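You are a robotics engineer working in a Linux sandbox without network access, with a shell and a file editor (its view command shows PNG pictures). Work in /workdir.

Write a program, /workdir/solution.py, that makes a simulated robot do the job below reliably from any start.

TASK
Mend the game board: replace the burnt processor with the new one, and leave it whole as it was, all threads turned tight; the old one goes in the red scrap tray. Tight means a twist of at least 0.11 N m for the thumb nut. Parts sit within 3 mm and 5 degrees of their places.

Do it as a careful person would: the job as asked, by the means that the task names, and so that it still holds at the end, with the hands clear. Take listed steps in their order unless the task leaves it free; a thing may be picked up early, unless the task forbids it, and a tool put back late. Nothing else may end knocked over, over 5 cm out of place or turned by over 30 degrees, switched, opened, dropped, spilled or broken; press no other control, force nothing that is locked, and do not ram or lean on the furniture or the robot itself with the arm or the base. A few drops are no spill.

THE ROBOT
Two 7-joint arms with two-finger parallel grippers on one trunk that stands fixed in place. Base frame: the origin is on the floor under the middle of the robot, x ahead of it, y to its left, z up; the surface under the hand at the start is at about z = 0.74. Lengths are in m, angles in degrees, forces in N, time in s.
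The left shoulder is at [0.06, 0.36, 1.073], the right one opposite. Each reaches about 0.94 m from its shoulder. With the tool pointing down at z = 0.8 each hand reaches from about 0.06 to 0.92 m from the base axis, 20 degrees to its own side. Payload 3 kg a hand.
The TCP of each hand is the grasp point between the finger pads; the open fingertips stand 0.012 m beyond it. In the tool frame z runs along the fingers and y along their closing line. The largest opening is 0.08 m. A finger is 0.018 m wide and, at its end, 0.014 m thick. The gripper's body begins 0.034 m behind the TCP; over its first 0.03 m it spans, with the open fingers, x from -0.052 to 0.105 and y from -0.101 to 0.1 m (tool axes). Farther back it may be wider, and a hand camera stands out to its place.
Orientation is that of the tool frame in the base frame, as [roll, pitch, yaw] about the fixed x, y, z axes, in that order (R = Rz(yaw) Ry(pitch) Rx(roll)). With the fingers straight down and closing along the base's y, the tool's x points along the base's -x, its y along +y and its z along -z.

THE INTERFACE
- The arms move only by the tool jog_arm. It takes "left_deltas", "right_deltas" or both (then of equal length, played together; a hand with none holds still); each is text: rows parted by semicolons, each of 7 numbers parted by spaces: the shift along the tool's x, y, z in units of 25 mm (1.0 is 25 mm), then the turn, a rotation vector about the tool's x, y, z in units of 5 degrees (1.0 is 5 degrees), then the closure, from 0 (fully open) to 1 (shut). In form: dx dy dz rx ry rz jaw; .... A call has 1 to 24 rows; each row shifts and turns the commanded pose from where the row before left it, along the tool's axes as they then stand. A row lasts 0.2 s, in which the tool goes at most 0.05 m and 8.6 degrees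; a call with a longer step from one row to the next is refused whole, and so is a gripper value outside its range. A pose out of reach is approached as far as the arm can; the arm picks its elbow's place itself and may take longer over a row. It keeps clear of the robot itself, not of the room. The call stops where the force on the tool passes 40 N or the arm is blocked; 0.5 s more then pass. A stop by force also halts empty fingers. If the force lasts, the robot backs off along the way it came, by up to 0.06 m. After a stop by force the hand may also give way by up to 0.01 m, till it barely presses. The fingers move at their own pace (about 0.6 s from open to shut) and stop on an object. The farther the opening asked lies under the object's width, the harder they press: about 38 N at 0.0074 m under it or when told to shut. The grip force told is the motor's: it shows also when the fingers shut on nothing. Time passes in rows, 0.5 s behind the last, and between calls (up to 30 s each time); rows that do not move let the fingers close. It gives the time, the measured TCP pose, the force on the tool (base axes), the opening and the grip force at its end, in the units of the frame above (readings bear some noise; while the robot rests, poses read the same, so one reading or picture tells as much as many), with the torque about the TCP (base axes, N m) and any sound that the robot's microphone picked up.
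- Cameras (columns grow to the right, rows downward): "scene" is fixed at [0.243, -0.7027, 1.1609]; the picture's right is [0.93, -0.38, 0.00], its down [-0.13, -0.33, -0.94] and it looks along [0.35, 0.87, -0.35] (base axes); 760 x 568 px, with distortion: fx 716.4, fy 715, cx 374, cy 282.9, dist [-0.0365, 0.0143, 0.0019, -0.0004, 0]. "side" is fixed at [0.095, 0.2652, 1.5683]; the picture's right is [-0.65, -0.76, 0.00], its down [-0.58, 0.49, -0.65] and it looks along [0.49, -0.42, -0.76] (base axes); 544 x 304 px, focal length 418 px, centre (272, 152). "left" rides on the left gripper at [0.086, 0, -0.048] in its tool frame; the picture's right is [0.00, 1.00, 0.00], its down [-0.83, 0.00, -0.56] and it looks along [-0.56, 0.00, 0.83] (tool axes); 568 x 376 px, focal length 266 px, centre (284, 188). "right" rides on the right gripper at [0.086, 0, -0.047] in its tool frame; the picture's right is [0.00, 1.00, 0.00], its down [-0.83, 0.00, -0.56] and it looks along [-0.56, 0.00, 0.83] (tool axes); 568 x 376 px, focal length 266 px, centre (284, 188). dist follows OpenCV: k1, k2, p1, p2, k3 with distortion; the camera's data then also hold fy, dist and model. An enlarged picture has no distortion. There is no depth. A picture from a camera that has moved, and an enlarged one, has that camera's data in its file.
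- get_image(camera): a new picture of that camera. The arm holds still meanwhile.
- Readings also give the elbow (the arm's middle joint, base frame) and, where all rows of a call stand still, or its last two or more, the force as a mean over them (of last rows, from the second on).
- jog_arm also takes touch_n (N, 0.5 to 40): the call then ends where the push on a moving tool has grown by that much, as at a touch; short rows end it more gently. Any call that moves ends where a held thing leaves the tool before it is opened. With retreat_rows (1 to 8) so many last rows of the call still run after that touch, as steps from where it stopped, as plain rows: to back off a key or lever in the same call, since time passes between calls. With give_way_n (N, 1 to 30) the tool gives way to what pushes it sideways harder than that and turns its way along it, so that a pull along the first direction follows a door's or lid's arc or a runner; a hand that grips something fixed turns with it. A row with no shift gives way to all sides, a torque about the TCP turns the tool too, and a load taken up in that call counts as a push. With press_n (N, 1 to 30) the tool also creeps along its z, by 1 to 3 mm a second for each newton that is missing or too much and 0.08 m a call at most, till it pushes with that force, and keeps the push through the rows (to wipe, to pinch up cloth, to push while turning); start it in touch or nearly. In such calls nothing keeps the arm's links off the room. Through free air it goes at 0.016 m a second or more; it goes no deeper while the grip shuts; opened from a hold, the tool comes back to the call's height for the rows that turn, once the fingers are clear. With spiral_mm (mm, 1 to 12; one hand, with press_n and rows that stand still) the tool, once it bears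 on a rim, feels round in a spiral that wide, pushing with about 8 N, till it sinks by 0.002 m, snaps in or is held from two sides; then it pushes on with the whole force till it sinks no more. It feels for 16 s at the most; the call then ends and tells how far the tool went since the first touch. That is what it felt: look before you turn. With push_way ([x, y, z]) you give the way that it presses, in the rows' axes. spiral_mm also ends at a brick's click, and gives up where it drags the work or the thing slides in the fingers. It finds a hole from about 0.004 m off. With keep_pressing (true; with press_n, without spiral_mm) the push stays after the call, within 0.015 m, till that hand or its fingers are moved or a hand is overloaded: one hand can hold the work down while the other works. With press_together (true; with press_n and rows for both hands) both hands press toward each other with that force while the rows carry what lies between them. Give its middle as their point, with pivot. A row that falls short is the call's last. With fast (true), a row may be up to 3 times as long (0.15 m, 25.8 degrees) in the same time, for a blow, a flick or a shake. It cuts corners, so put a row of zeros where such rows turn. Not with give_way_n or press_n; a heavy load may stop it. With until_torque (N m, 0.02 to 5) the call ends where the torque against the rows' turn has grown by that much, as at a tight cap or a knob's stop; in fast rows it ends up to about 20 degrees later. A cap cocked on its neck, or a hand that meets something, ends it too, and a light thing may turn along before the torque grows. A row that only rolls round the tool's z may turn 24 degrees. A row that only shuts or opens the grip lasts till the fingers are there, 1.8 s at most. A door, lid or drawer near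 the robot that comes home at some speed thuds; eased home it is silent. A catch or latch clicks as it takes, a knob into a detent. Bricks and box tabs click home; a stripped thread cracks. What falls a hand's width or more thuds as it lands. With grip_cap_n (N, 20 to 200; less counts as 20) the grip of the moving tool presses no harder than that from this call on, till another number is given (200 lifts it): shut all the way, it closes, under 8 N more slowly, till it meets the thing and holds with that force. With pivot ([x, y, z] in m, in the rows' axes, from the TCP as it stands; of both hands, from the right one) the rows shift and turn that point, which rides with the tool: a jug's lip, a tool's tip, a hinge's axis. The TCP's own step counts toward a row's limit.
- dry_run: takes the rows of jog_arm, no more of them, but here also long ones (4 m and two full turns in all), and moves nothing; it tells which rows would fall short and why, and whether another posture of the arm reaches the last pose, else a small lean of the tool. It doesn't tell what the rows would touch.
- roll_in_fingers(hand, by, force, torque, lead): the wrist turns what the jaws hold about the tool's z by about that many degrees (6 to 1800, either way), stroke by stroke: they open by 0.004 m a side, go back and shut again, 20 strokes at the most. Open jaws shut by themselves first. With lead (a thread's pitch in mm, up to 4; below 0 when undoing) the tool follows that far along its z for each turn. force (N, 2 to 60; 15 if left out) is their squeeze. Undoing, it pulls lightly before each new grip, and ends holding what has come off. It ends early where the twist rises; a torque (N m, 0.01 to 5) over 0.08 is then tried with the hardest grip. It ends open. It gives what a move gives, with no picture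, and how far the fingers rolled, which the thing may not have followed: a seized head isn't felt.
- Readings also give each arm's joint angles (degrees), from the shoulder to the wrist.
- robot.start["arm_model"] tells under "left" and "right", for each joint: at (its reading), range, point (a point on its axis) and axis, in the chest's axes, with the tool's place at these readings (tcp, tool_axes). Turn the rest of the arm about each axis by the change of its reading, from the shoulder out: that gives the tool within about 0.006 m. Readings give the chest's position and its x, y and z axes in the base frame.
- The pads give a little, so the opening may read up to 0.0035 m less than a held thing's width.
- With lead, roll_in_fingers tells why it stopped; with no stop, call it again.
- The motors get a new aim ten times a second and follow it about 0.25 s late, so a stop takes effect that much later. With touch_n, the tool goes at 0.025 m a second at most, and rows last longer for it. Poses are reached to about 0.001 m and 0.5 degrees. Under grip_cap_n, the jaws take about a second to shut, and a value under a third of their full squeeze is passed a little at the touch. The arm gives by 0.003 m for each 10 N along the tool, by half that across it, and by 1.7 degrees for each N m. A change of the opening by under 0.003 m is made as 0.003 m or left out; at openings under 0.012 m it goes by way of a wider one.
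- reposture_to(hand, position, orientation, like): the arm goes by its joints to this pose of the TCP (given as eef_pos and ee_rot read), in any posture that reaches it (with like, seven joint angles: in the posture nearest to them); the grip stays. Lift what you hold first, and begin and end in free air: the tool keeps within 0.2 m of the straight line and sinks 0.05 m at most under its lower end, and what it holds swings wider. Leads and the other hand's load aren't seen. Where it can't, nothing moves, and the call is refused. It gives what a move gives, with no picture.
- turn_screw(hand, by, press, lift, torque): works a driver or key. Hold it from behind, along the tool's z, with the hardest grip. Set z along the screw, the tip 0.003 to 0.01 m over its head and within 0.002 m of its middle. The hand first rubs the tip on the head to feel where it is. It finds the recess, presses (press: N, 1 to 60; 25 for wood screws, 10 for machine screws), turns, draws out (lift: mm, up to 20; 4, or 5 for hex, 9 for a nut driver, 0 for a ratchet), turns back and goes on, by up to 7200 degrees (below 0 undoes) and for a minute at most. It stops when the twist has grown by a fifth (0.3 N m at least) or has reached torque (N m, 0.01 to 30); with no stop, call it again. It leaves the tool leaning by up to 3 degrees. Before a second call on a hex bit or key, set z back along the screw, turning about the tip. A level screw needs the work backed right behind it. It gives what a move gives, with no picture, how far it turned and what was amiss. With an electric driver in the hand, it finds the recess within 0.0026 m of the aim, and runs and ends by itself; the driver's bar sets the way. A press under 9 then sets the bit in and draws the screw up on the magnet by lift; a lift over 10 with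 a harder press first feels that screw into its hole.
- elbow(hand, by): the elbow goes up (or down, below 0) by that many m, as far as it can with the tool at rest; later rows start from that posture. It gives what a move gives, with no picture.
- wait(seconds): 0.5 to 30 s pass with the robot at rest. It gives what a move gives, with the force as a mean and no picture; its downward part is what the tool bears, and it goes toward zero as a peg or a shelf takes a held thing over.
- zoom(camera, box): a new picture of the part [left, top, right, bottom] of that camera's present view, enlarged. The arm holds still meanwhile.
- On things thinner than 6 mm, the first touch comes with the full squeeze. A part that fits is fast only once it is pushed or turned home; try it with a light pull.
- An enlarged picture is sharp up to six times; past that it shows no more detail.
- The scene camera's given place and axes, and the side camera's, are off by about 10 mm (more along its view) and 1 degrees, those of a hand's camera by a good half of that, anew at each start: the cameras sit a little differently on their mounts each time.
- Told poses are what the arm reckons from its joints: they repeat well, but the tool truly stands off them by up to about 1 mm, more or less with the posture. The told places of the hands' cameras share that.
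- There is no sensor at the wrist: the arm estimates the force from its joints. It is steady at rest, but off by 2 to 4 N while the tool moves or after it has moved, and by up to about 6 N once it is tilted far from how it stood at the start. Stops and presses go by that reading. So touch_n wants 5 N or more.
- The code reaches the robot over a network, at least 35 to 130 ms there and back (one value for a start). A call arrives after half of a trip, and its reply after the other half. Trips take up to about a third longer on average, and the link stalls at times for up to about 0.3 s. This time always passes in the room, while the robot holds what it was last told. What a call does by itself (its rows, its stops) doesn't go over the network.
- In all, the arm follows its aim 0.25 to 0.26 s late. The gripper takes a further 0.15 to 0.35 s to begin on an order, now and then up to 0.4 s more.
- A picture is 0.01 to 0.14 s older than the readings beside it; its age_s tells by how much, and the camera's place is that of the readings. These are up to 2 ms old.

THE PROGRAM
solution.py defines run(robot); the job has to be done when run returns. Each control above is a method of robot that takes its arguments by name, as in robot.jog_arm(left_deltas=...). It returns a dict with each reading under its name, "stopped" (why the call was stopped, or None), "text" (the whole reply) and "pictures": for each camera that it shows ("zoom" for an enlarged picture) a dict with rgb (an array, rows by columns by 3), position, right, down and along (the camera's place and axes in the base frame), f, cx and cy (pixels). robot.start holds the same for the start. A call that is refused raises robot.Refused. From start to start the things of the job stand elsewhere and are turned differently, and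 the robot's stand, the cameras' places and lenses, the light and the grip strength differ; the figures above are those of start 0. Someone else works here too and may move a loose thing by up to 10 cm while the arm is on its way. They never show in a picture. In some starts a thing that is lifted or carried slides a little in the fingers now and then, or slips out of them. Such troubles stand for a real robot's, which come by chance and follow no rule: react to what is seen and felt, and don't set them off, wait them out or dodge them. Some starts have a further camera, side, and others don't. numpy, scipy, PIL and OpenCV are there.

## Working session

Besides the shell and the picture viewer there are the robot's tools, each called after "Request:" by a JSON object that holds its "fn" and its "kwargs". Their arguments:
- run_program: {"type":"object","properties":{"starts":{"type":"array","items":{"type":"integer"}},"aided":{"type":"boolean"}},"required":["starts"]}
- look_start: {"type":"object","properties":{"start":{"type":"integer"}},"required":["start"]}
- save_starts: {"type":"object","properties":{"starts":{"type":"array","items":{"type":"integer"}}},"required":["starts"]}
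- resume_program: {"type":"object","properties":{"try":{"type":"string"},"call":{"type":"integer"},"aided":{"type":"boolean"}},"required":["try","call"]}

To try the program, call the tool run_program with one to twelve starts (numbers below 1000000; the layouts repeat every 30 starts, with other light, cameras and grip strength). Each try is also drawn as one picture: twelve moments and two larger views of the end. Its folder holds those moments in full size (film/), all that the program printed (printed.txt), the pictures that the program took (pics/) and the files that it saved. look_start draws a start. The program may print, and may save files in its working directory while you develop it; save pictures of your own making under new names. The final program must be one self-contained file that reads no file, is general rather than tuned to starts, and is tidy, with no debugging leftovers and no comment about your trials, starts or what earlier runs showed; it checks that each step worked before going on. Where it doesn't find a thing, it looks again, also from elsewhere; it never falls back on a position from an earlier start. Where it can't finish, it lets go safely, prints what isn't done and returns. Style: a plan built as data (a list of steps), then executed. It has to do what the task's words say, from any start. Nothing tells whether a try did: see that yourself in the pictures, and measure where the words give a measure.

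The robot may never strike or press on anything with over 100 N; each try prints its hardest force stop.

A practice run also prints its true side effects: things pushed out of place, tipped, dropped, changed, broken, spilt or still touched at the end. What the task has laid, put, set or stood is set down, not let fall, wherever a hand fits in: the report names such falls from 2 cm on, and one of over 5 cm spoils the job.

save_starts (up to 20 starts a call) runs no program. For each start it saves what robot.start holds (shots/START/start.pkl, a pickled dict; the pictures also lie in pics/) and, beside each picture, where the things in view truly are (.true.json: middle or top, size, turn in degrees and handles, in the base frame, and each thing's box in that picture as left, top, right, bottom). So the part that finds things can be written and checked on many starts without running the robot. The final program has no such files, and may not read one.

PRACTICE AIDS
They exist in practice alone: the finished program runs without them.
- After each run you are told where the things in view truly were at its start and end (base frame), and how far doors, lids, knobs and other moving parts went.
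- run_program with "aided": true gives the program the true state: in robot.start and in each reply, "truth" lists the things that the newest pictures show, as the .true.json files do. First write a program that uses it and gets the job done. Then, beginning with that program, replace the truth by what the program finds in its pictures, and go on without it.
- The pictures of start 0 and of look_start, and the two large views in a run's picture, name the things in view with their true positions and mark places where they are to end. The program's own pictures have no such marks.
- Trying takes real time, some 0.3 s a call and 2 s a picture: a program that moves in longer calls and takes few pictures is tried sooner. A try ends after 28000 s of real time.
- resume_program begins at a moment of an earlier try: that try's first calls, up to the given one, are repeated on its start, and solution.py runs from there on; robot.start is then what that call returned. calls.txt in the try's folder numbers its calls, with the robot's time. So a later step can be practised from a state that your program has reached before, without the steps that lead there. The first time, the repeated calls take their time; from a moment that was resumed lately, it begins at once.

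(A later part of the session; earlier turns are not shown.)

Request:
{"fn": "run_program", "kwargs": {"starts": [122,123,124,125,126,127,128,129,130,131,132,133], "aided": true}}

```text
start 122: the program ran to its end; ended at 1265 s after 875 calls; force stops 0; side effects: none; picture: runs/024_start122/film.png
truly, at the start (base frame, m): game board middle [0.517, 0.112, 0.776], turned -56.0 degrees; heat sink middle [0.506, 0.129, 0.775], turned -56.0 degrees; cooling fan middle [0.506, 0.129, 0.792], turned -56.0 degrees; fan guard middle [0.506, 0.129, 0.803], turned -56.0 degrees; new processor middle [0.548, -0.217, 0.756], turned -111.0 degrees; thumb nut middle [0.478, 0.134, 0.811], turned -56.0 degrees; thumb nut middle [0.534, 0.124, 0.811], turned -56.0 degrees; burnt processor middle [0.506, 0.129, 0.761], turned -56.0 degrees; game scrap top [0.565, 0.336, 0.744], turned -100.0 degrees; red scrap tray middle [0.565, 0.336, 0.755], turned -100.0 degrees; yellow cloth middle [0.59, 0.536, 0.756], its own corners [[0.565, 0.605, 0.741], [0.514, 0.522, 0.741], [0.644, 0.417, 0.741], [0.684, 0.595, 0.741]], 34% lying open; pink spares tray middle [0.548, -0.217, 0.755], turned -111.0 degrees
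truly, at the end (base frame, m): game board middle [0.515, 0.115, 0.776], turned -56.0 degrees; heat sink middle [0.503, 0.131, 0.775], turned -57.0 degrees; cooling fan middle [0.503, 0.131, 0.792], turned -56.0 degrees; fan guard middle [0.503, 0.131, 0.802], turned -56.0 degrees; new processor middle [0.503, 0.131, 0.761], turned -57.0 degrees; thumb nut middle [0.476, 0.137, 0.811], turned -125.0 degrees; thumb nut middle [0.531, 0.126, 0.811], turned -49.0 degrees; burnt processor middle [0.564, 0.336, 0.748], turned -101.0 degrees; game scrap top [0.565, 0.334, 0.744], turned -100.0 degrees; orange t-shirt middle [0.598, -0.48, 0.77], its own corners (two of the hem, then the upper outer ends) [[0.521, -0.46, 0.742], [0.588, -0.509, 0.745], [0.586, -0.566, 0.741], [0.543, -0.391, 0.741]], the middle of its top edge [0.696, -0.505, 0.749], 18% lying open; yellow cloth middle [0.59, 0.536, 0.756], its own corners [[0.565, 0.605, 0.741], [0.514, 0.522, 0.741], [0.644, 0.417, 0.741], [0.684, 0.595, 0.741]], 34% lying open; red scrap tray middle [0.565, 0.334, 0.755], turned -100.0 degrees; teal handheld middle [0.52, 0.71, 0.749], turned 0.0 degrees; pink spares tray middle [0.548, -0.217, 0.755], turned -111.0 degrees; brown mailer right inner wall middle [0.376, 0.769, 0.741], turned to 0.0 degrees (shut 90.0, open 0.0); brown mailer right lid wing middle [0.547, 0.854, 0.741], turned to 0.0 degrees (shut 90.0, open 0.0)
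truly, parts that move: brown mailer right inner wall turns from 90 (shut) to 0 (open) degrees: 0 at the start, 0 to 0 on the way, 0 at the end; brown mailer right lid wing turns from 90 (shut) to 0 (open) degrees: 0 at the start, 0 to 0 on the way, 0 at the end; brown mailer right back ear turns from 90 (shut) to 0 (open) degrees: 0 at the start, 0 to 0 on the way, 0 at the end
  (let go of the fan guard at t=285)
  trouble: the fan guard slipped out of the hand
  trouble: the fan guard slipped out of the hand
  (let go of the fan at t=401)
  trouble: the fan slipped out of the hand
  trouble: the grip missed the fan
  (let go of the burnt processor at t=570)
  trouble: the burnt processor slipped out of the hand
  trouble: the hand can't get down to the burnt processor
  trouble: the hand can't get down to the burnt processor
  trouble: the fan guard slipped out of the hand
  trouble: the second nut has shifted in the fingers
The board is mended.
sim time 1265, calls 875

start 123: the program ran to its end; ended at 1003 s after 632 calls; force stops 0; side effects: none; picture: runs/024_start123/film.png
truly, at the start (base frame, m): game board middle [0.687, 0.074, 0.776], turned -108.0 degrees; heat sink middle [0.693, 0.093, 0.775], turned -108.0 degrees; cooling fan middle [0.693, 0.094, 0.792], turned -108.0 degrees; fan guard middle [0.693, 0.094, 0.803], turned -108.0 degrees; new processor middle [0.759, -0.268, 0.756], turned -108.0 degrees; thumb nut middle [0.68, 0.119, 0.811], turned -108.0 degrees; thumb nut middle [0.706, 0.068, 0.811], turned -108.0 degrees; game scrap top [0.741, 0.287, 0.744], turned -85.0 degrees; pink spares tray middle [0.759, -0.268, 0.755], turned -108.0 degrees; red scrap tray middle [0.741, 0.287, 0.755], turned -85.0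 degrees
truly, at the end (base frame, m): game board middle [0.684, 0.075, 0.776], turned -107.0 degrees; heat sink middle [0.689, 0.095, 0.774], turned -107.0 degrees; cooling fan middle [0.69, 0.095, 0.792], turned -107.0 degrees; fan guard middle [0.689, 0.094, 0.802], turned -107.0 degrees; new processor middle [0.69, 0.094, 0.761], turned -107.0 degrees; thumb nut middle [0.676, 0.12, 0.811], turned -34.0 degrees; thumb nut middle [0.703, 0.07, 0.811], turned 37.0 degrees; burnt processor middle [0.741, 0.287, 0.748], turned -84.0 degrees; game scrap top [0.741, 0.287, 0.744], turned -85.0 degrees; orange t-shirt middle [0.798, -0.53, 0.77], its own corners (two of the hem, then the upper outer ends) [[0.721, -0.51, 0.742], [0.788, -0.559, 0.745], [0.786, -0.616, 0.741], [0.743, -0.441, 0.741]], the middle of its top edge [0.896, -0.555, 0.749], 18% lying open; teal handheld middle [0.72, 0.66, 0.749], turned 0.0 degrees; yellow cloth middle [0.79, 0.486, 0.756], its own corners [[0.765, 0.555, 0.741], [0.714, 0.472, 0.741], [0.844, 0.367, 0.741], [0.884, 0.545, 0.741]], 34% lying open; brown mailer right inner wall middle [0.576, 0.719, 0.741], turned to 0.0 degrees (shut 90.0, open 0.0); brown mailer right outer wall middle [0.576, 0.784, 0.741], turned to -0.0 degrees (shut 90.0, open 0.0); red scrap tray middle [0.741, 0.287, 0.755], turned -85.0 degrees; brown mailer right back ear middle [0.661, 0.793, 0.741], turned to 0.0 degrees (shut 90.0, open 0.0)
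truly, parts that move: brown mailer right inner wall turns from 90 (shut) to 0 (open) degrees: 0 at the start, 0 to 0 on the way, 0 at the end; brown mailer right outer wall turns from 90 (shut) to 0 (open) degrees: -0 at the start, -0 to -0 on the way, -0 at the end; brown mailer right back ear turns from 90 (shut) to 0 (open) degrees: 0 at the start, 0 to 0 on the way, 0 at the end; brown mailer right front ear turns from 90 (shut) to 0 (open) degrees: -0 at the start, -0 to -0 on the way, -0 at the end; brown mailer right wall top turns from 90 (shut) to 0 (open) degrees: 0 at the start, 0 to 0 on the way, 0 at the end
  trouble: the hand can't get down to the burnt processor
  (let go of the burnt processor at t=404)
  trouble: the burnt processor slipped out of the hand
  (let go of the new processor at t=524)
  trouble: the new processor slipped out of the hand
The board is mended.
sim time 1003, calls 632

start 124: the program ran to its end; ended at 910 s after 589 calls; force stops 0; side effects: none; picture: runs/024_start124/film.png
truly, at the start (base frame, m): game board middle [0.556, 0.015, 0.776], turned -124.0 degrees; heat sink middle [0.567, 0.032, 0.775], turned -124.0 degrees; cooling fan middle [0.567, 0.032, 0.792], turned -124.0 degrees; fan guard middle [0.567, 0.032, 0.803], turned -124.0 degrees; new processor middle [0.598, -0.192, 0.756], turned -90.0 degrees; thumb nut middle [0.561, 0.06, 0.811], turned -124.0 degrees; thumb nut middle [0.572, 0.004, 0.811], turned -124.0 degrees; game scrap top [0.605, 0.273, 0.744], turned -118.0 degrees; red scrap tray middle [0.605, 0.273, 0.755], turned -118.0 degrees; pink spares tray middle [0.598, -0.192, 0.755], turned -90.0 degrees; orange t-shirt middle [0.649, -0.48, 0.77], its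 own corners (two of the hem, then the upper outer ends) [[0.571, -0.459, 0.742], [0.638, -0.509, 0.745], [0.636, -0.565, 0.741], [0.593, -0.391, 0.741]], the middle of its top edge [0.746, -0.505, 0.749], 18% lying open; large orange button middle [0.898, -0.25, 1.309], turned -90.0 degrees; large green button middle [0.898, -0.194, 1.309], turned -90.0 degrees; large blue button middle [0.898, -0.306, 1.309], turned -90.0 degrees; button tray middle [0.93, -0.25, 1.305], turned -90.0 degrees; yellow cloth middle [0.639, 0.537, 0.756], its own corners [[0.615, 0.605, 0.741], [0.564, 0.522, 0.741], [0.694, 0.417, 0.741], [0.734, 0.595, 0.741]], 34% lying open
truly, at the end (base frame, m): game board middle [0.555, 0.016, 0.776], turned -124.0 degrees; heat sink middle [0.565, 0.032, 0.775], turned -124.0 degrees; cooling fan middle [0.565, 0.032, 0.792], turned -124.0 degrees; fan guard middle [0.565, 0.032, 0.802], turned -124.0 degrees; new processor middle [0.565, 0.032, 0.761], turned -124.0 degrees; thumb nut middle [0.56, 0.06, 0.811], turned -39.0 degrees; thumb nut middle [0.571, 0.005, 0.811], turned 92.0 degrees; burnt processor middle [0.606, 0.272, 0.748], turned -115.0 degrees; game scrap top [0.605, 0.273, 0.744], turned -118.0 degrees; orange t-shirt middle [0.649, -0.48, 0.77], its own corners (two of the hem, then the upper outer ends) [[0.571, -0.459, 0.742], [0.638, -0.509, 0.745], [0.636, -0.565, 0.741], [0.593, -0.391, 0.741]], the middle of its top edge [0.746, -0.505, 0.749], 18% lying open; yellow cloth middle [0.639, 0.537, 0.756], its own corners [[0.615, 0.605, 0.741], [0.564, 0.522, 0.741], [0.694, 0.417, 0.741], [0.734, 0.595, 0.741]], 34% lying open; teal handheld middle [0.57, 0.71, 0.749], turned 0.0 degrees; red scrap tray middle [0.605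, 0.273, 0.755], turned -118.0 degrees; brown mailer right inner wall middle [0.426, 0.77, 0.741], turned to 0.0 degrees (shut 90.0, open 0.0); pink spares tray middle [0.598, -0.192, 0.755], turned -90.0 degrees; brown mailer right back ear middle [0.51, 0.843, 0.741], turned to 0.0 degrees (shut 90.0, open 0.0)
truly, parts that move: brown mailer right inner wall turns from 90 (shut) to 0 (open) degrees: 0 at the start, 0 to 0 on the way, 0 at the end; brown mailer right back ear turns from 90 (shut) to 0 (open) degrees: 0 at the start, 0 to 0 on the way, 0 at the end; brown mailer right lid wing turns from 90 (shut) to 0 (open) degrees: 0 at the start, 0 to 0 on the way, 0 at the end
  (let go of the second nut at t=737)
  trouble: the second nut has shifted in the fingers
The board is mended.
sim time 910, calls 589

start 125: the program ran to its end; ended at 946 s after 595 calls; force stops 0; side effects: none; picture: runs/024_start125/film.png
truly, at the start (base frame, m): game board middle [0.664, 0.017, 0.776], turned -93.0 degrees; heat sink middle [0.665, 0.037, 0.775], turned -93.0 degrees; cooling fan middle [0.665, 0.037, 0.792], turned -93.0 degrees; fan guard middle [0.665, 0.038, 0.803], turned -93.0 degrees; new processor middle [0.648, -0.214, 0.756], turned -69.0 degrees; thumb nut middle [0.646, 0.058, 0.811], turned -93.0 degrees; thumb nut middle [0.684, 0.016, 0.811], turned -93.0 degrees; burnt processor middle [0.665, 0.037, 0.761], turned -93.0 degrees; game scrap top [0.665, 0.313, 0.744], turned -91.0 degrees; pink spares tray middle [0.648, -0.214, 0.755], turned -69.0 degrees; red scrap tray middle [0.665, 0.313, 0.755], turned -91.0 degrees; orange t-shirt middle [0.699, -0.43, 0.77], its own corners (two of the hem, then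 the upper outer ends) [[0.621, -0.409, 0.742], [0.688, -0.459, 0.745], [0.686, -0.515, 0.741], [0.643, -0.341, 0.741]], the middle of its top edge [0.796, -0.455, 0.749], 18% lying open
truly, at the end (base frame, m): game board middle [0.662, 0.018, 0.776], turned -92.0 degrees; heat sink middle [0.663, 0.038, 0.774], turned -93.0 degrees; cooling fan middle [0.663, 0.038, 0.792], turned -92.0 degrees; fan guard middle [0.663, 0.037, 0.802], turned -92.0 degrees; new processor middle [0.663, 0.038, 0.761], turned -92.0 degrees; thumb nut middle [0.644, 0.059, 0.811], turned 75.0 degrees; thumb nut middle [0.682, 0.017, 0.811], turned -30.0 degrees; burnt processor middle [0.665, 0.311, 0.748], turned -90.0 degrees; game scrap top [0.665, 0.313, 0.744], turned -91.0 degrees; yellow cloth middle [0.689, 0.587, 0.756], its own corners [[0.665, 0.655, 0.741], [0.614, 0.572, 0.741], [0.744, 0.467, 0.741], [0.784, 0.645, 0.741]], 34% lying open; orange t-shirt middle [0.699, -0.43, 0.77], its own corners (two of the hem, then the upper outer ends) [[0.621, -0.409, 0.742], [0.688, -0.459, 0.745], [0.686, -0.515, 0.741], [0.643, -0.341, 0.741]], the middle of its top edge [0.796, -0.455, 0.749], 18% lying open; red scrap tray middle [0.665, 0.313, 0.755], turned -91.0 degrees; teal handheld middle [0.62, 0.76, 0.749], turned 0.0 degrees; pink spares tray middle [0.648, -0.214, 0.755], turned -69.0 degrees
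  (let go of the second nut at t=248)
  trouble: the second nut slipped out of the hand
  trouble: the second nut doesn't come free
  (let go of the second nut at t=785)
The board is mended.
sim time 946, calls 595

start 126: the program ran to its end; ended at 887 s after 579 calls; force stops 0; side effects: none; picture: runs/024_start126/film.png
truly, at the start (base frame, m): game board middle [0.634, 0.035, 0.776], turned -98.0 degrees; heat sink middle [0.636, 0.054, 0.775], turned -98.0 degrees; cooling fan middle [0.636, 0.055, 0.792], turned -98.0 degrees; fan guard middle [0.636, 0.055, 0.803], turned -98.0 degrees; new processor middle [0.602, -0.282, 0.756], turned -95.0 degrees; thumb nut middle [0.619, 0.077, 0.811], turned -98.0 degrees; thumb nut middle [0.653, 0.032, 0.811], turned -98.0 degrees; burnt processor middle [0.636, 0.054, 0.761], turned -98.0 degrees; game scrap top [0.612, 0.268, 0.744], turned -102.0 degrees; red scrap tray middle [0.612, 0.268, 0.755], turned -102.0 degrees; yellow cloth middle [0.64, 0.486, 0.756], its own corners [[0.615, 0.555, 0.741], [0.564, 0.472, 0.741], [0.694, 0.367, 0.741], [0.734, 0.545, 0.741]], 34% lying open; pink spares tray middle [0.602, -0.282, 0.755], turned -95.0 degrees; game board leaflet middle [0.892, -0.013, 0.873], turned -76.0 degrees
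truly, at the end (base frame, m): game board middle [0.633, 0.035, 0.776], turned -98.0 degrees; heat sink middle [0.636, 0.054, 0.775], turned -98.0 degrees; cooling fan middle [0.637, 0.054, 0.792], turned -98.0 degrees; fan guard middle [0.636, 0.055, 0.802], turned -98.0 degrees; new processor middle [0.636, 0.054, 0.761], turned -98.0 degrees; thumb nut middle [0.619, 0.077, 0.811], turned 33.0 degrees; thumb nut middle [0.653, 0.032, 0.811], turned -159.0 degrees; burnt processor middle [0.613, 0.267, 0.748], turned -102.0 degrees; game scrap top [0.612, 0.268, 0.744], turned -102.0 degrees; orange t-shirt middle [0.648, -0.53, 0.77], its own corners (two of the hem, then the upper outer ends) [[0.571, -0.51, 0.742], [0.638, -0.559, 0.745], [0.636, -0.616, 0.741], [0.593, -0.441, 0.741]], the middle of its top edge [0.746, -0.555, 0.749], 18% lying open; yellow cloth middle [0.64, 0.486, 0.756], its own corners [[0.615, 0.555, 0.741], [0.564, 0.472, 0.741], [0.694, 0.367, 0.741], [0.734, 0.545, 0.741]], 34% lying open; teal handheld middle [0.57, 0.66, 0.749], turned 0.0 degrees; pink spares tray middle [0.602, -0.282, 0.755], turned -95.0 degrees; red scrap tray middle [0.612, 0.268, 0.755], turned -102.0 degrees
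truly, parts that move: brown mailer right inner wall turns from 90 (shut) to 0 (open) degrees: 0 at the start, 0 to 0 on the way, 0 at the end; brown mailer right back ear turns from 90 (shut) to 0 (open) degrees: 0 at the start, 0 to 0 on the way, 0 at the end
  (let go of the new processor at t=457)
The board is mended.
sim time 887, calls 579

start 127: the program ran to its end; ended at 1122 s after 694 calls; force stops 0; side effects: none; picture: runs/024_start127/film.png
truly, at the start (base frame, m): game board middle [0.592, 0.072, 0.776], turned -81.0 degrees; heat sink middle [0.589, 0.091, 0.775], turned -81.0 degrees; cooling fan middle [0.589, 0.091, 0.792], turned -81.0 degrees; fan guard middle [0.589, 0.092, 0.803], turned -81.0 degrees; new processor middle [0.555, -0.31, 0.756], turned -120.0 degrees; thumb nut middle [0.566, 0.108, 0.811], turned -81.0 degrees; thumb nut middle [0.612, 0.075, 0.811], turned -81.0 degrees; game scrap top [0.541, 0.27, 0.744], turned -79.0 degrees; red scrap tray middle [0.541, 0.27, 0.755], turned -79.0 degrees; pink spares tray middle [0.555, -0.31, 0.755], turned -120.0 degrees; yellow cloth middle [0.59, 0.486, 0.756], its own corners [[0.565, 0.555, 0.741], [0.514, 0.472, 0.741], [0.644, 0.367, 0.741], [0.684, 0.545, 0.741]], 34% lying open; game board leaflet middle [0.801, -0.044, 0.873], turned -90.0 degrees
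truly, at the end (base frame, m): game board middle [0.59, 0.071, 0.776], turned -81.0 degrees; heat sink middle [0.587, 0.092, 0.774], turned -81.0 degrees; cooling fan middle [0.587, 0.091, 0.792], turned -81.0 degrees; fan guard middle [0.587, 0.09, 0.802], turned -81.0 degrees; new processor middle [0.587, 0.091, 0.761], turned -81.0 degrees; thumb nut middle [0.564, 0.108, 0.811], turned 102.0 degrees; thumb nut middle [0.61, 0.075, 0.811], turned 41.0 degrees; burnt processor middle [0.541, 0.271, 0.748], turned -78.0 degrees; game scrap top [0.541, 0.27, 0.744], turned -79.0 degrees; orange t-shirt middle [0.598, -0.53, 0.77], its own corners (two of the hem, then the upper outer ends) [[0.521, -0.51, 0.742], [0.588, -0.559, 0.745], [0.586, -0.616, 0.741], [0.543, -0.441, 0.741]], the middle of its top edge [0.696, -0.555, 0.749], 18% lying open; yellow cloth middle [0.59, 0.486, 0.756], its own corners [[0.565, 0.555, 0.741], [0.514, 0.472, 0.741], [0.644, 0.367, 0.741], [0.684, 0.545, 0.741]], 34% lying open; teal handheld middle [0.52, 0.66, 0.749], turned 0.0 degrees; pink spares tray middle [0.555, -0.31, 0.755], turned -120.0 degrees; red scrap tray middle [0.541, 0.27, 0.755], turned -79.0 degrees; brown mailer right inner wall middle [0.376, 0.719, 0.741], turned to 0.0 degrees (shut 90.0, open 0.0); brown mailer right lid wing middle [0.547, 0.804, 0.741], turned to 0.0 degrees (shut 90.0, open 0.0)
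truly, parts that move: brown mailer right inner wall turns from 90 (shut) to 0 (open) degrees: 0 at the start, 0 to 0 on the way, 0 at the end; brown mailer right lid wing turns from 90 (shut) to 0 (open) degrees: 0 at the start, 0 to 0 on the way, 0 at the end; brown mailer right back ear turns from 90 (shut) to 0 (open) degrees: 0 at the start, 0 to 0 on the way, 0 at the end; brown mailer right wall top turns from 90 (shut) to 0 (open) degrees: 0 at the start, 0 to 0 on the way, 0 at the end
  (let go of the fan at t=311)
  trouble: the fan slipped out of the hand
  (let go of the fan at t=394)
  trouble: the fan slipped out of the hand
  (let go of the fan at t=440)
  trouble: the fan slipped out of the hand
  trouble: the fan guard slipped out of the hand
  trouble: the second nut has shifted in the fingers
The board is mended.
sim time 1122, calls 694

start 128: the program ran to its end; ended at 1046 s after 654 calls; force stops 0; side effects: none; picture: runs/024_start128/film.png
truly, at the start (base frame, m): game board middle [0.641, -0.084, 0.776], turned -102.0 degrees; heat sink middle [0.645, -0.065, 0.775], turned -102.0 degrees; cooling fan middle [0.645, -0.065, 0.792], turned -102.0 degrees; fan guard middle [0.645, -0.064, 0.803], turned -102.0 degrees; new processor middle [0.711, -0.371, 0.756], turned -78.0 degrees; thumb nut middle [0.63, -0.041, 0.811], turned -102.0 degrees; thumb nut middle [0.66, -0.088, 0.811], turned -102.0 degrees; burnt processor middle [0.645, -0.065, 0.761], turned -102.0 degrees; game scrap top [0.697, 0.169, 0.744], turned -110.0 degrees; pink spares tray middle [0.711, -0.371, 0.755], turned -78.0 degrees; red scrap tray middle [0.697, 0.169, 0.755], turned -110.0 degrees
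truly, at the end (base frame, m): game board middle [0.64, -0.084, 0.776], turned -102.0 degrees; heat sink middle [0.645, -0.065, 0.775], turned 78.0 degrees; cooling fan middle [0.644, -0.065, 0.792], turned -102.0 degrees; fan guard middle [0.644, -0.066, 0.802], turned -102.0 degrees; new processor middle [0.644, -0.065, 0.761], turned -102.0 degrees; thumb nut middle [0.629, -0.041, 0.811], turned -93.0 degrees; thumb nut middle [0.659, -0.088, 0.811], turned 55.0 degrees; burnt processor middle [0.697, 0.168, 0.748], turned -108.0 degrees; game scrap top [0.697, 0.169, 0.744], turned -110.0 degrees; orange t-shirt middle [0.749, -0.58, 0.77], its own corners (two of the hem, then the upper outer ends) [[0.671, -0.559, 0.742], [0.738, -0.609, 0.745], [0.736, -0.665, 0.741], [0.693, -0.491, 0.741]], the middle of its top edge [0.846, -0.605, 0.749], 18% lying open; yellow cloth middle [0.739, 0.437, 0.756], its own corners [[0.715, 0.505, 0.741], [0.664, 0.422, 0.741], [0.794, 0.317, 0.741], [0.834, 0.495, 0.741]], 34% lying open; pink spares tray middle [0.711, -0.371, 0.755], turned -78.0 degrees
  (let go of the fan at t=327)
  trouble: the fan slipped out of the hand
  (let go of the heat sink at t=441)
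  trouble: the heat sink slipped out of the hand
  trouble: the first nut has shifted in the fingers
The board is mended.
sim time 1046, calls 654

start 129: the program ran to its end; ended at 939 s after 597 calls; force stops 0; side effects: none; picture: runs/024_start129/film.png
truly, at the start (base frame, m): game board middle [0.72, 0.02, 0.776], turned -95.0 degrees; heat sink middle [0.722, 0.04, 0.775], turned -95.0 degrees; cooling fan middle [0.722, 0.04, 0.792], turned -95.0 degrees; fan guard middle [0.722, 0.041, 0.803], turned -95.0 degrees; new processor middle [0.746, -0.315, 0.756], turned -93.0 degrees; thumb nut middle [0.704, 0.062, 0.811], turned -95.0 degrees; thumb nut middle [0.74, 0.019, 0.811], turned -95.0 degrees; burnt processor middle [0.722, 0.04, 0.761], turned -95.0 degrees; game scrap top [0.751, 0.214, 0.744], turned -81.0 degrees; pink spares tray middle [0.746, -0.315, 0.755], turned -93.0 degrees; red scrap tray middle [0.751, 0.214, 0.755], turned -81.0 degrees; yellow cloth middle [0.789, 0.437, 0.756], its own corners [[0.765, 0.505, 0.741], [0.714, 0.422, 0.741], [0.844, 0.317, 0.741], [0.884, 0.495, 0.741]], 34% lying open
truly, at the end (base frame, m): game board middle [0.72, 0.021, 0.776], turned -95.0 degrees; heat sink middle [0.721, 0.041, 0.775], turned -95.0 degrees; cooling fan middle [0.721, 0.041, 0.792], turned -95.0 degrees; fan guard middle [0.721, 0.041, 0.802], turned -95.0 degrees; new processor middle [0.721, 0.041, 0.761], turned -95.0 degrees; thumb nut middle [0.703, 0.063, 0.811], turned 19.0 degrees; thumb nut middle [0.74, 0.019, 0.811], turned -156.0 degrees; burnt processor middle [0.753, 0.213, 0.748], turned -83.0 degrees; game scrap top [0.751, 0.214, 0.744], turned -81.0 degrees; brown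 mailer right inner wall middle [0.576, 0.67, 0.741], turned to 0.0 degrees (shut 90.0, open 0.0); teal handheld middle [0.72, 0.61, 0.749], turned 0.0 degrees; orange t-shirt middle [0.799, -0.58, 0.77], its own corners (two of the hem, then the upper outer ends) [[0.721, -0.559, 0.742], [0.788, -0.609, 0.745], [0.786, -0.665, 0.741], [0.743, -0.491, 0.741]], the middle of its top edge [0.896, -0.605, 0.749], 18% lying open; yellow cloth middle [0.789, 0.437, 0.756], its own corners [[0.765, 0.505, 0.741], [0.714, 0.422, 0.741], [0.844, 0.317, 0.741], [0.884, 0.495, 0.741]], 34% lying open; brown mailer right outer wall middle [0.576, 0.735, 0.741], turned to -0.0 degrees (shut 90.0, open 0.0); brown mailer right back ear middle [0.66, 0.743, 0.741], turned to 0.0 degrees (shut 90.0, open 0.0); brown mailer right front ear middle [0.491, 0.743, 0.741], turned to -0.0 degrees (shut 90.0, open 0.0)
truly, parts that move: brown mailer right inner wall turns from 90 (shut) to 0 (open) degrees: 0 at the start, 0 to 0 on the way, 0 at the end; brown mailer right outer wall turns from 90 (shut) to 0 (open) degrees: -0 at the start, -0 to -0 on the way, -0 at the end; brown mailer right back ear turns from 90 (shut) to 0 (open) degrees: 0 at the start, 0 to 0 on the way, 0 at the end; brown mailer right front ear turns from 90 (shut) to 0 (open) degrees: -0 at the start, -0 to -0 on the way, -0 at the end; brown mailer right lid wing turns from 90 (shut) to 0 (open) degrees: 0 at the start, 0 to 0 on the way, 0 at the end
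  (let go of the new processor at t=435)
  trouble: the new processor slipped out of the hand
The board is mended.
sim time 939, calls 597

start 130: the program ran to its end; ended at 1021 s after 640 calls; force stops 0; side effects: none; picture: runs/024_start130/film.png
truly, at the start (base frame, m): game board middle [0.496, 0.054, 0.776], turned -144.0 degrees; heat sink middle [0.512, 0.066, 0.775], turned -144.0 degrees; cooling fan middle [0.512, 0.066, 0.792], turned -144.0 degrees; fan guard middle [0.513, 0.066, 0.803], turned -144.0 degrees; new processor middle [0.605, -0.262, 0.756], turned -77.0 degrees; thumb nut middle [0.517, 0.094, 0.811], turned -144.0 degrees; thumb nut middle [0.508, 0.038, 0.811], turned -144.0 degrees; game scrap top [0.601, 0.295, 0.744], turned -89.0 degrees; pink spares tray middle [0.605, -0.262, 0.755], turned -77.0 degrees; red scrap tray middle [0.601, 0.295, 0.755], turned -89.0 degrees; game board leaflet middle [0.875, 0.019, 0.873], turned -99.0 degrees; orange t-shirt middle [0.648, -0.48, 0.77], its own corners (two of the hem, then the upper outer ends) [[0.571, -0.46, 0.742], [0.638, -0.509, 0.745], [0.636, -0.566, 0.741], [0.593, -0.391, 0.741]], the middle of its top edge [0.746, -0.505, 0.749], 18% lying open
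truly, at the end (base frame, m): game board middle [0.494, 0.055, 0.776], turned -143.0 degrees; heat sink middle [0.509, 0.066, 0.775], turned -143.0 degrees; cooling fan middle [0.509, 0.067, 0.792], turned -144.0 degrees; fan guard middle [0.51, 0.067, 0.802], turned -144.0 degrees; new processor middle [0.51, 0.067, 0.761], turned -144.0 degrees; thumb nut middle [0.514, 0.095, 0.811], turned 24.0 degrees; thumb nut middle [0.506, 0.039, 0.811], turned 149.0 degrees; burnt processor middle [0.602, 0.298, 0.748], turned -90.0 degrees; game scrap top [0.601, 0.295, 0.744], turned -89.0 degrees; orange t-shirt middle [0.648, -0.48, 0.77], its own corners (two of the hem, then the upper outer ends) [[0.571, -0.46, 0.742], [0.638, -0.509, 0.745], [0.636, -0.566, 0.741], [0.593, -0.391, 0.741]], the middle of its top edge [0.746, -0.505, 0.749], 18% lying open; yellow cloth middle [0.64, 0.536, 0.756], its own corners [[0.615, 0.605, 0.741], [0.564, 0.522, 0.741], [0.694, 0.417, 0.741], [0.734, 0.595, 0.741]], 34% lying open; teal handheld middle [0.57, 0.71, 0.749], turned 0.0 degrees; red scrap tray middle [0.601, 0.295, 0.755], turned -89.0 degrees; pink spares tray middle [0.605, -0.262, 0.755], turned -77.0 degrees; brown mailer right inner wall middle [0.426, 0.769, 0.741], turned to 0.0 degrees (shut 90.0, open 0.0); brown mailer right wall top middle [0.426, 0.802, 0.741], turned to 0.0 degrees (shut 90.0, open 0.0)
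truly, parts that move: brown mailer right inner wall turns from 90 (shut) to 0 (open) degrees: 0 at the start, 0 to 0 on the way, 0 at the end; brown mailer right wall top turns from 90 (shut) to 0 (open) degrees: 0 at the start, 0 to 0 on the way, 0 at the end; brown mailer right back ear turns from 90 (shut) to 0 (open) degrees: 0 at the start, 0 to 0 on the way, 0 at the end; brown mailer right lid wing turns from 90 (shut) to 0 (open) degrees: 0 at the start, 0 to 0 on the way, 0 at the end
  (let go of the second nut at t=267)
  trouble: the second nut slipped out of the hand
  (let go of the fan guard at t=337)
  trouble: the fan guard slipped out of the hand
  (let go of the new processor at t=583)
  trouble: the new processor slipped out of the hand
The board is mended.
sim time 1021, calls 640

start 131: the program ran to its end; ended at 1006 s after 668 calls; force stops 0; side effects: none; picture: runs/024_start131/film.png
truly, at the start (base frame, m): game board middle [0.52, -0.096, 0.776], turned -105.0 degrees; heat sink middle [0.526, -0.077, 0.775], turned -105.0 degrees; cooling fan middle [0.526, -0.077, 0.792], turned -105.0 degrees; fan guard middle [0.526, -0.076, 0.803], turned -105.0 degrees; new processor middle [0.608, -0.37, 0.756], turned -97.0 degrees; thumb nut middle [0.512, -0.052, 0.811], turned -105.0 degrees; thumb nut middle [0.54, -0.101, 0.811], turned -105.0 degrees; game scrap top [0.593, 0.203, 0.744], turned -82.0 degrees; red scrap tray middle [0.593, 0.203, 0.755], turned -82.0 degrees; yellow cloth middle [0.639, 0.387, 0.756], its own corners [[0.615, 0.455, 0.741], [0.564, 0.372, 0.741], [0.694, 0.267, 0.741], [0.734, 0.445, 0.741]], 34% lying open; pink spares tray middle [0.608, -0.37, 0.755], turned -97.0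 degrees; game board leaflet middle [0.832, -0.185, 0.873], turned -75.0 degrees
truly, at the end (base frame, m): game board middle [0.52, -0.096, 0.776], turned -105.0 degrees; heat sink middle [0.524, -0.076, 0.774], turned -105.0 degrees; cooling fan middle [0.525, -0.076, 0.792], turned -105.0 degrees; fan guard middle [0.525, -0.077, 0.802], turned -105.0 degrees; new processor middle [0.524, -0.077, 0.761], turned -105.0 degrees; thumb nut middle [0.511, -0.052, 0.811], turned -176.0 degrees; thumb nut middle [0.539, -0.101, 0.811], turned -176.0 degrees; burnt processor middle [0.594, 0.202, 0.748], turned -84.0 degrees; game scrap top [0.593, 0.203, 0.744], turned -82.0 degrees; teal handheld middle [0.57, 0.56, 0.749], turned 0.0 degrees; orange t-shirt middle [0.649, -0.63, 0.77], its own corners (two of the hem, then the upper outer ends) [[0.571, -0.609, 0.742], [0.638, -0.659, 0.745], [0.636, -0.715, 0.741], [0.593, -0.541, 0.741]], the middle of its top edge [0.746, -0.655, 0.749], 18% lying open; yellow cloth middle [0.639, 0.387, 0.756], its own corners [[0.615, 0.455, 0.741], [0.564, 0.372, 0.741], [0.694, 0.267, 0.741], [0.734, 0.445, 0.741]], 34% lying open; pink spares tray middle [0.608, -0.37, 0.755], turned -97.0 degrees; brown mailer right inner wall middle [0.426, 0.62, 0.741], turned to 0.0 degrees (shut 90.0, open 0.0); brown mailer right lid wing middle [0.597, 0.704, 0.741], turned to 0.0 degrees (shut 90.0, open 0.0); brown mailer right back ear middle [0.51, 0.693, 0.741], turned to 0.0 degrees (shut 90.0, open 0.0)
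truly, parts that move: brown mailer right inner wall turns from 90 (shut) to 0 (open) degrees: 0 at the start, 0 to 0 on the way, 0 at the end; brown mailer right lid wing turns from 90 (shut) to 0 (open) degrees: 0 at the start, 0 to 0 on the way, 0 at the end; brown mailer right back ear turns from 90 (shut) to 0 (open) degrees: 0 at the start, 0 to 0 on the way, 0 at the end; brown mailer right outer wall turns from 90 (shut) to 0 (open) degrees: -0 at the start, -0 to -0 on the way, -0 at the end; brown mailer right wall top turns from 90 (shut) to 0 (open) degrees: 0 at the start, 0 to 0 on the way, 0 at the end; brown mailer lid turns from 90 (shut) to 0 (open) degrees: -0 at the start, -0 to -0 on the way, -0 at the end; brown mailer back wall turns from 90 (shut) to 0 (open) degrees: -0 at the start, -0 to -0 on the way, -0 at the end
  (let go of the first nut at t=138)
  (let go of the second nut at t=235)
  trouble: the second nut slipped out of the hand
  (let go of the second nut at t=303)
  trouble: the second nut slipped out of the hand
  trouble: the grip missed the second nut
  trouble: the fan guard slipped out of the hand
The board is mended.
sim time 1006, calls 668

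start 132: the program ran to its end; ended at 916 s after 586 calls; force stops 0; side effects: none; picture: runs/024_start132/film.png
truly, at the start (base frame, m): game board middle [0.646, -0.013, 0.776], turned -86.0 degrees; heat sink middle [0.644, 0.007, 0.775], turned -86.0 degrees; cooling fan middle [0.644, 0.007, 0.792], turned -86.0 degrees; fan guard middle [0.644, 0.007, 0.803], turned -86.0 degrees; new processor middle [0.746, -0.23, 0.756], turned -108.0 degrees; thumb nut middle [0.623, 0.025, 0.811], turned -86.0 degrees; thumb nut middle [0.666, -0.012, 0.811], turned -86.0 degrees; burnt processor middle [0.644, 0.007, 0.761], turned -86.0 degrees; game scrap top [0.752, 0.33, 0.744], turned -98.0 degrees; red scrap tray middle [0.752, 0.33, 0.755], turned -98.0 degrees; pink spares tray middle [0.746, -0.23, 0.755], turned -108.0 degrees; orange t-shirt middle [0.799, -0.48, 0.77], its own corners (two of the hem, then the upper outer ends) [[0.721, -0.459, 0.742], [0.788, -0.509, 0.745], [0.786, -0.565, 0.741], [0.743, -0.391, 0.741]], the middle of its top edge [0.896, -0.505, 0.749], 18% lying open
truly, at the end (base frame, m): game board middle [0.643, -0.012, 0.776], turned -85.0 degrees; heat sink middle [0.642, 0.008, 0.774], turned -85.0 degrees; cooling fan middle [0.642, 0.008, 0.792], turned -85.0 degrees; fan guard middle [0.641, 0.008, 0.802], turned -85.0 degrees; new processor middle [0.642, 0.008, 0.761], turned -85.0 degrees; thumb nut middle [0.62, 0.026, 0.811], turned -17.0 degrees; thumb nut middle [0.663, -0.01, 0.811], turned -30.0 degrees; burnt processor middle [0.753, 0.329, 0.748], turned -96.0 degrees; game scrap top [0.752, 0.33, 0.744], turned -98.0 degrees; orange t-shirt middle [0.799, -0.48, 0.77],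 its own corners (two of the hem, then the upper outer ends) [[0.721, -0.459, 0.742], [0.788, -0.509, 0.745], [0.786, -0.565, 0.741], [0.743, -0.391, 0.741]], the middle of its top edge [0.896, -0.505, 0.749], 18% lying open; yellow cloth middle [0.789, 0.537, 0.756], its own corners [[0.765, 0.605, 0.741], [0.714, 0.522, 0.741], [0.844, 0.417, 0.741], [0.884, 0.595, 0.741]], 34% lying open; teal handheld middle [0.72, 0.71, 0.749], turned 0.0 degrees; brown mailer right inner wall middle [0.576, 0.77, 0.741], turned to 0.0 degrees (shut 90.0, open 0.0); red scrap tray middle [0.752, 0.33, 0.755], turned -98.0 degrees; brown mailer right outer wall middle [0.576, 0.835, 0.741], turned to -0.0 degrees (shut 90.0, open 0.0); brown mailer right back ear middle [0.66, 0.843, 0.741], turned to 0.0 degrees (shut 90.0, open 0.0)
truly, parts that move: brown mailer right inner wall turns from 90 (shut) to 0 (open) degrees: 0 at the start, 0 to 0 on the way, 0 at the end; brown mailer right outer wall turns from 90 (shut) to 0 (open) degrees: -0 at the start, -0 to -0 on the way, -0 at the end; brown mailer right back ear turns from 90 (shut) to 0 (open) degrees: 0 at the start, 0 to 0 on the way, 0 at the end; brown mailer right front ear turns from 90 (shut) to 0 (open) degrees: -0 at the start, -0 to -0 on the way, -0 at the end
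  trouble: the hand can't get down to the burnt processor
The board is mended.
sim time 916, calls 586

start 133: the program ran to its end; ended at 1139 s after 703 calls; force stops 0; side effects: none; picture: runs/024_start133/film.png
truly, at the start (base frame, m): game board middle [0.562, -0.007, 0.776], turned -111.0 degrees; heat sink middle [0.57, 0.012, 0.775], turned -111.0 degrees; cooling fan middle [0.569, 0.012, 0.792], turned -111.0 degrees; fan guard middle [0.57, 0.012, 0.803], turned -111.0 degrees; new processor middle [0.593, -0.278, 0.756], turned -117.0 degrees; thumb nut middle [0.558, 0.038, 0.811], turned -111.0 degrees; thumb nut middle [0.581, -0.014, 0.811], turned -111.0 degrees; burnt processor middle [0.57, 0.012, 0.761], turned -111.0 degrees; game scrap top [0.61, 0.219, 0.744], turned -92.0 degrees; red scrap tray middle [0.61, 0.219, 0.755], turned -92.0 degrees; pink spares tray middle [0.593, -0.278, 0.755], turned -117.0 degrees; yellow cloth middle [0.639, 0.437, 0.756], its own corners [[0.615, 0.505, 0.741], [0.564, 0.422, 0.741], [0.694, 0.317, 0.741], [0.734, 0.495, 0.741]], 34% lying open; game board leaflet middle [0.812, -0.094, 0.873], turned -87.0 degrees
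truly, at the end (base frame, m): game board middle [0.56, -0.006, 0.776], turned -110.0 degrees; heat sink middle [0.567, 0.013, 0.775], turned -111.0 degrees; cooling fan middle [0.568, 0.012, 0.792], turned -111.0 degrees; fan guard middle [0.567, 0.012, 0.802], turned -111.0 degrees; new processor middle [0.567, 0.013, 0.761], turned -111.0 degrees; thumb nut middle [0.556, 0.039, 0.811], turned 6.0 degrees; thumb nut middle [0.579, -0.013, 0.811], turned -34.0 degrees; burnt processor middle [0.612, 0.217, 0.748], turned -90.0 degrees; game scrap top [0.61, 0.219, 0.744], turned -92.0 degrees; orange t-shirt middle [0.649, -0.58, 0.77], its own corners (two of the hem, then the upper outer ends) [[0.571, -0.559, 0.742], [0.638, -0.609, 0.745], [0.636, -0.665, 0.741], [0.593, -0.491, 0.741]], the middle of its top edge [0.746, -0.605, 0.749], 18% lying open; yellow cloth middle [0.639, 0.437, 0.756], its own corners [[0.615, 0.505, 0.741], [0.564, 0.422, 0.741], [0.694, 0.317, 0.741], [0.734, 0.495, 0.741]], 34% lying open; teal handheld middle [0.57, 0.61, 0.749], turned 0.0 degrees; brown mailer right inner wall middle [0.426, 0.67, 0.741], turned to 0.0 degrees (shut 90.0, open 0.0); brown mailer right back ear middle [0.51, 0.743, 0.741], turned to 0.0 degrees (shut 90.0, open 0.0); brown mailer right lid wing middle [0.597, 0.754, 0.741], turned to 0.0 degrees (shut 90.0, open 0.0); pink spares tray middle [0.593, -0.278, 0.755], turned -117.0 degrees
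truly, parts that move: brown mailer right inner wall turns from 90 (shut) to 0 (open) degrees: 0 at the start, 0 to 0 on the way, 0 at the end; brown mailer right back ear turns from 90 (shut) to 0 (open) degrees: 0 at the start, 0 to 0 on the way, 0 at the end; brown mailer right lid wing turns from 90 (shut) to 0 (open) degrees: 0 at the start, 0 to 0 on the way, 0 at the end; brown mailer right wall top turns from 90 (shut) to 0 (open) degrees: 0 at the start, 0 to 0 on the way, 0 at the end; brown mailer right outer wall turns from 90 (shut) to 0 (open) degrees: -0 at the start, -0 to -0 on the way, -0 at the end
  (let go of the second nut at t=280)
  trouble: the second nut slipped out of the hand
  (let go of the heat sink at t=419)
  trouble: the heat sink slipped out of the hand
  (let go of the heat sink at t=503)
  trouble: the heat sink slipped out of the hand
The board is mended.
sim time 1139, calls 703
```

```bash
cd /workdir; echo == 128; awk '$1+0>=436' runs/024_start128/log.txt | grep "heat sink" | grep -v "choose\|leaflet" | head -32 | sed 's/   */ /g' | cut -c1-170; for s in 123 132; do echo == $s; grep -B14 -m1 "can't get down to the burnt" runs/024_start$s/log.txt | sed 's/   */ /g'| cut -c1-230; done
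```

```text
== 128
 436.4 247 lift right <heat sink seat> (0.1 0.0 -19.0 y0.0 t0.0)
 439.7 248 park right <heat sink hand>
 439.7 248 free_spot <heat sink hand> 0.0700 => (455.4 104.6 740.0 y-12.0 t0.0) cpu0.0
 439.7 248 set_down right <heat sink hand> (455.4 104.6 740.0 y-12.0 t0.0) mat 0.0000
 441.3 249 INJECT drop of heat sink (608.2 -32.3 846.1 y-11.8 t0.2)
 445.2 251 !! set_down Trouble the heat sink slipped out of the hand
 445.2 251 !! park Trouble the heat sink slipped out of the hand
 445.2 251 !! bring Trouble the heat sink slipped out of the hand
 446.3 252 bring heat sink mat
 446.3 252 locate right <heat sink loose>
 446.3 252 trace right <heat sink loose>
 449.0 256 TRUTH heat sink1 [538, -32, 750] yaw -6 tilt 180
 449.0 256 look_for right <heat sink loose> (568.1 -32.7 950.0 y0.9 t0.0)
 452.6 266 inspect right <heat sink loose> (537.7 -32.8 760.8 y-30.9 t179.1)
 452.6 266 look_for right <heat sink loose> (537.7 -32.9 850.0 y-25.6 t0.0)
 468.0 270 look_for right <heat sink loose> (537.7 -32.9 850.0 y94.4 t0.0)
 472.0 274 look_for right <heat sink loose> (537.7 -32.9 850.0 y-145.6 t0.0)
 476.0 278 located <heat sink loose> (538.1 -32.6 760.3 y-121.1 t179.9)
 476.0 278 pick right <heat sink loose> mat
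 476.0 278 plan_grasp right <heat sink loose> mat
 490.2 286 lift right <heat sink loose> (0.5 -0.0 0.6 y-90.0 t180.0)
 494.6 287 turn_over right <heat sink hand>
 529.2 300 park left <heat sink hand>
 529.2 300 free_spot <heat sink hand> 0.0700 => (455.4 104.6 740.0 y-12.0 t0.0) cpu0.0
 529.2 300 set_down left <heat sink hand> (455.4 104.6 740.0 y-12.0 t0.0) mat 0.0000
 540.9 305 release left <heat sink hand> mat
 543.4 307 locate left <heat sink mat>
 543.4 307 see_standing left <heat sink mat>
 547.3 311 TRUTH heat sink1 [454, 104, 750] yaw 138 tilt 0
 547.3 311 spot left view311 <heat sink mat> 0.7400
 547.3 311 examine left view311 <heat sink mat> (455.1 103.7 740.0 y138.6 t0.0) [0.02 0.02 0.001 0.005 0.005 0.349]
 547.3 312 located <heat sink mat> (455.0 103.6 739.9 y-41.8 t0.0)
== 123
 379.5 216 board (692.0 92.7 740.2 y-17.9 t0.0)
 379.5 216 see_board => view216
 379.5 216 examine left view216 <burnt processor seat> (692.0 92.7 757.2 y-17.9 t0.0) [0.002 0.002 0.001 0.017 0.017 0.035]
 379.5 217 fit PROCESSOR [view217] (692.0 92.7 757.2 y-17.9 t0.0) => (691.9 93.0 757.8 y-17.5 t0.4) 0.84
 379.5 217 examine => (691.9 93.0 757.8 y-17.5 t0.4)
 379.5 217 see_seated => True
 379.5 217 located <burnt processor seat> (691.9 93.0 757.2 y-17.5 t0.0)
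 379.5 217 pick left <burnt processor seat> scrap
 379.5 217 plan_grasp left <burnt processor seat> scrap
 379.5 217 plan_grasp => [(691.9 93.0 772.4 y-17.5 t0.0) 0.0400]
 381.6 218 . jog_ l n2 -> [691.0, 93.8, 840.4] w43.5 g0 F[0.0, 0.0, -0.9] M0.05 j7 5 
 381.6 218 feel [0.7764 0.0050] [0.7724 0.0020]
 385.3 219 . jog_ l n15 {'touch_n': 6} -> [691.6, 93.3, 775.1] w40.3 g0 F[-0.7, -0.4, 1.4] M0.17 j7 5 STOP stopped in row 15 (left hand): the force on the tool changed by as much as was asked; the commanded pose now lies on the ro
 385.3 219 feel => True
 385.3 219 !! pick Trouble the hand can't get down to the burnt processor
== 132
 432.9 249 board (643.8 6.2 740.0 y4.3 t0.0)
 432.9 249 see_board => view249
 432.9 249 examine left view249 <burnt processor seat> (643.8 6.2 757.0 y4.3 t0.0) [0.002 0.002 0.001 0.017 0.017 0.035]
 432.9 250 fit PROCESSOR [view250] (643.8 6.2 757.0 y4.3 t0.0) => (643.9 6.4 756.9 y4.4 t0.3) 0.95
 432.9 250 examine => (643.9 6.4 756.9 y4.4 t0.3)
 432.9 250 see_seated => True
 432.9 250 located <burnt processor seat> (643.9 6.4 757.0 y4.4 t0.0)
 432.9 250 pick left <burnt processor seat> scrap
 432.9 250 plan_grasp left <burnt processor seat> scrap
 432.9 250 plan_grasp => [(643.9 6.4 772.4 y4.4 t0.0) 0.0400]
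 434.4 251 . jog_ l n2 -> [644.9, 6.3, 841.1] w42.7 g0 F[-0.4, -0.1, -1.5] M0.08 j7 35 
 434.4 251 feel [0.7764 0.0050] [0.7724 0.0020]
 438.1 252 . jog_ l n15 {'touch_n': 6} -> [645.1, 6.0, 774.9] w39.6 g0 F[0.4, -0.8, -1.6] M-0.01 j7 35 STOP stopped in row 15 (left hand): the force on the tool changed by as much as was asked; the commanded pose now lies on the r
 438.1 252 feel => True
 438.1 252 !! pick Trouble the hand can't get down to the burnt processor
```

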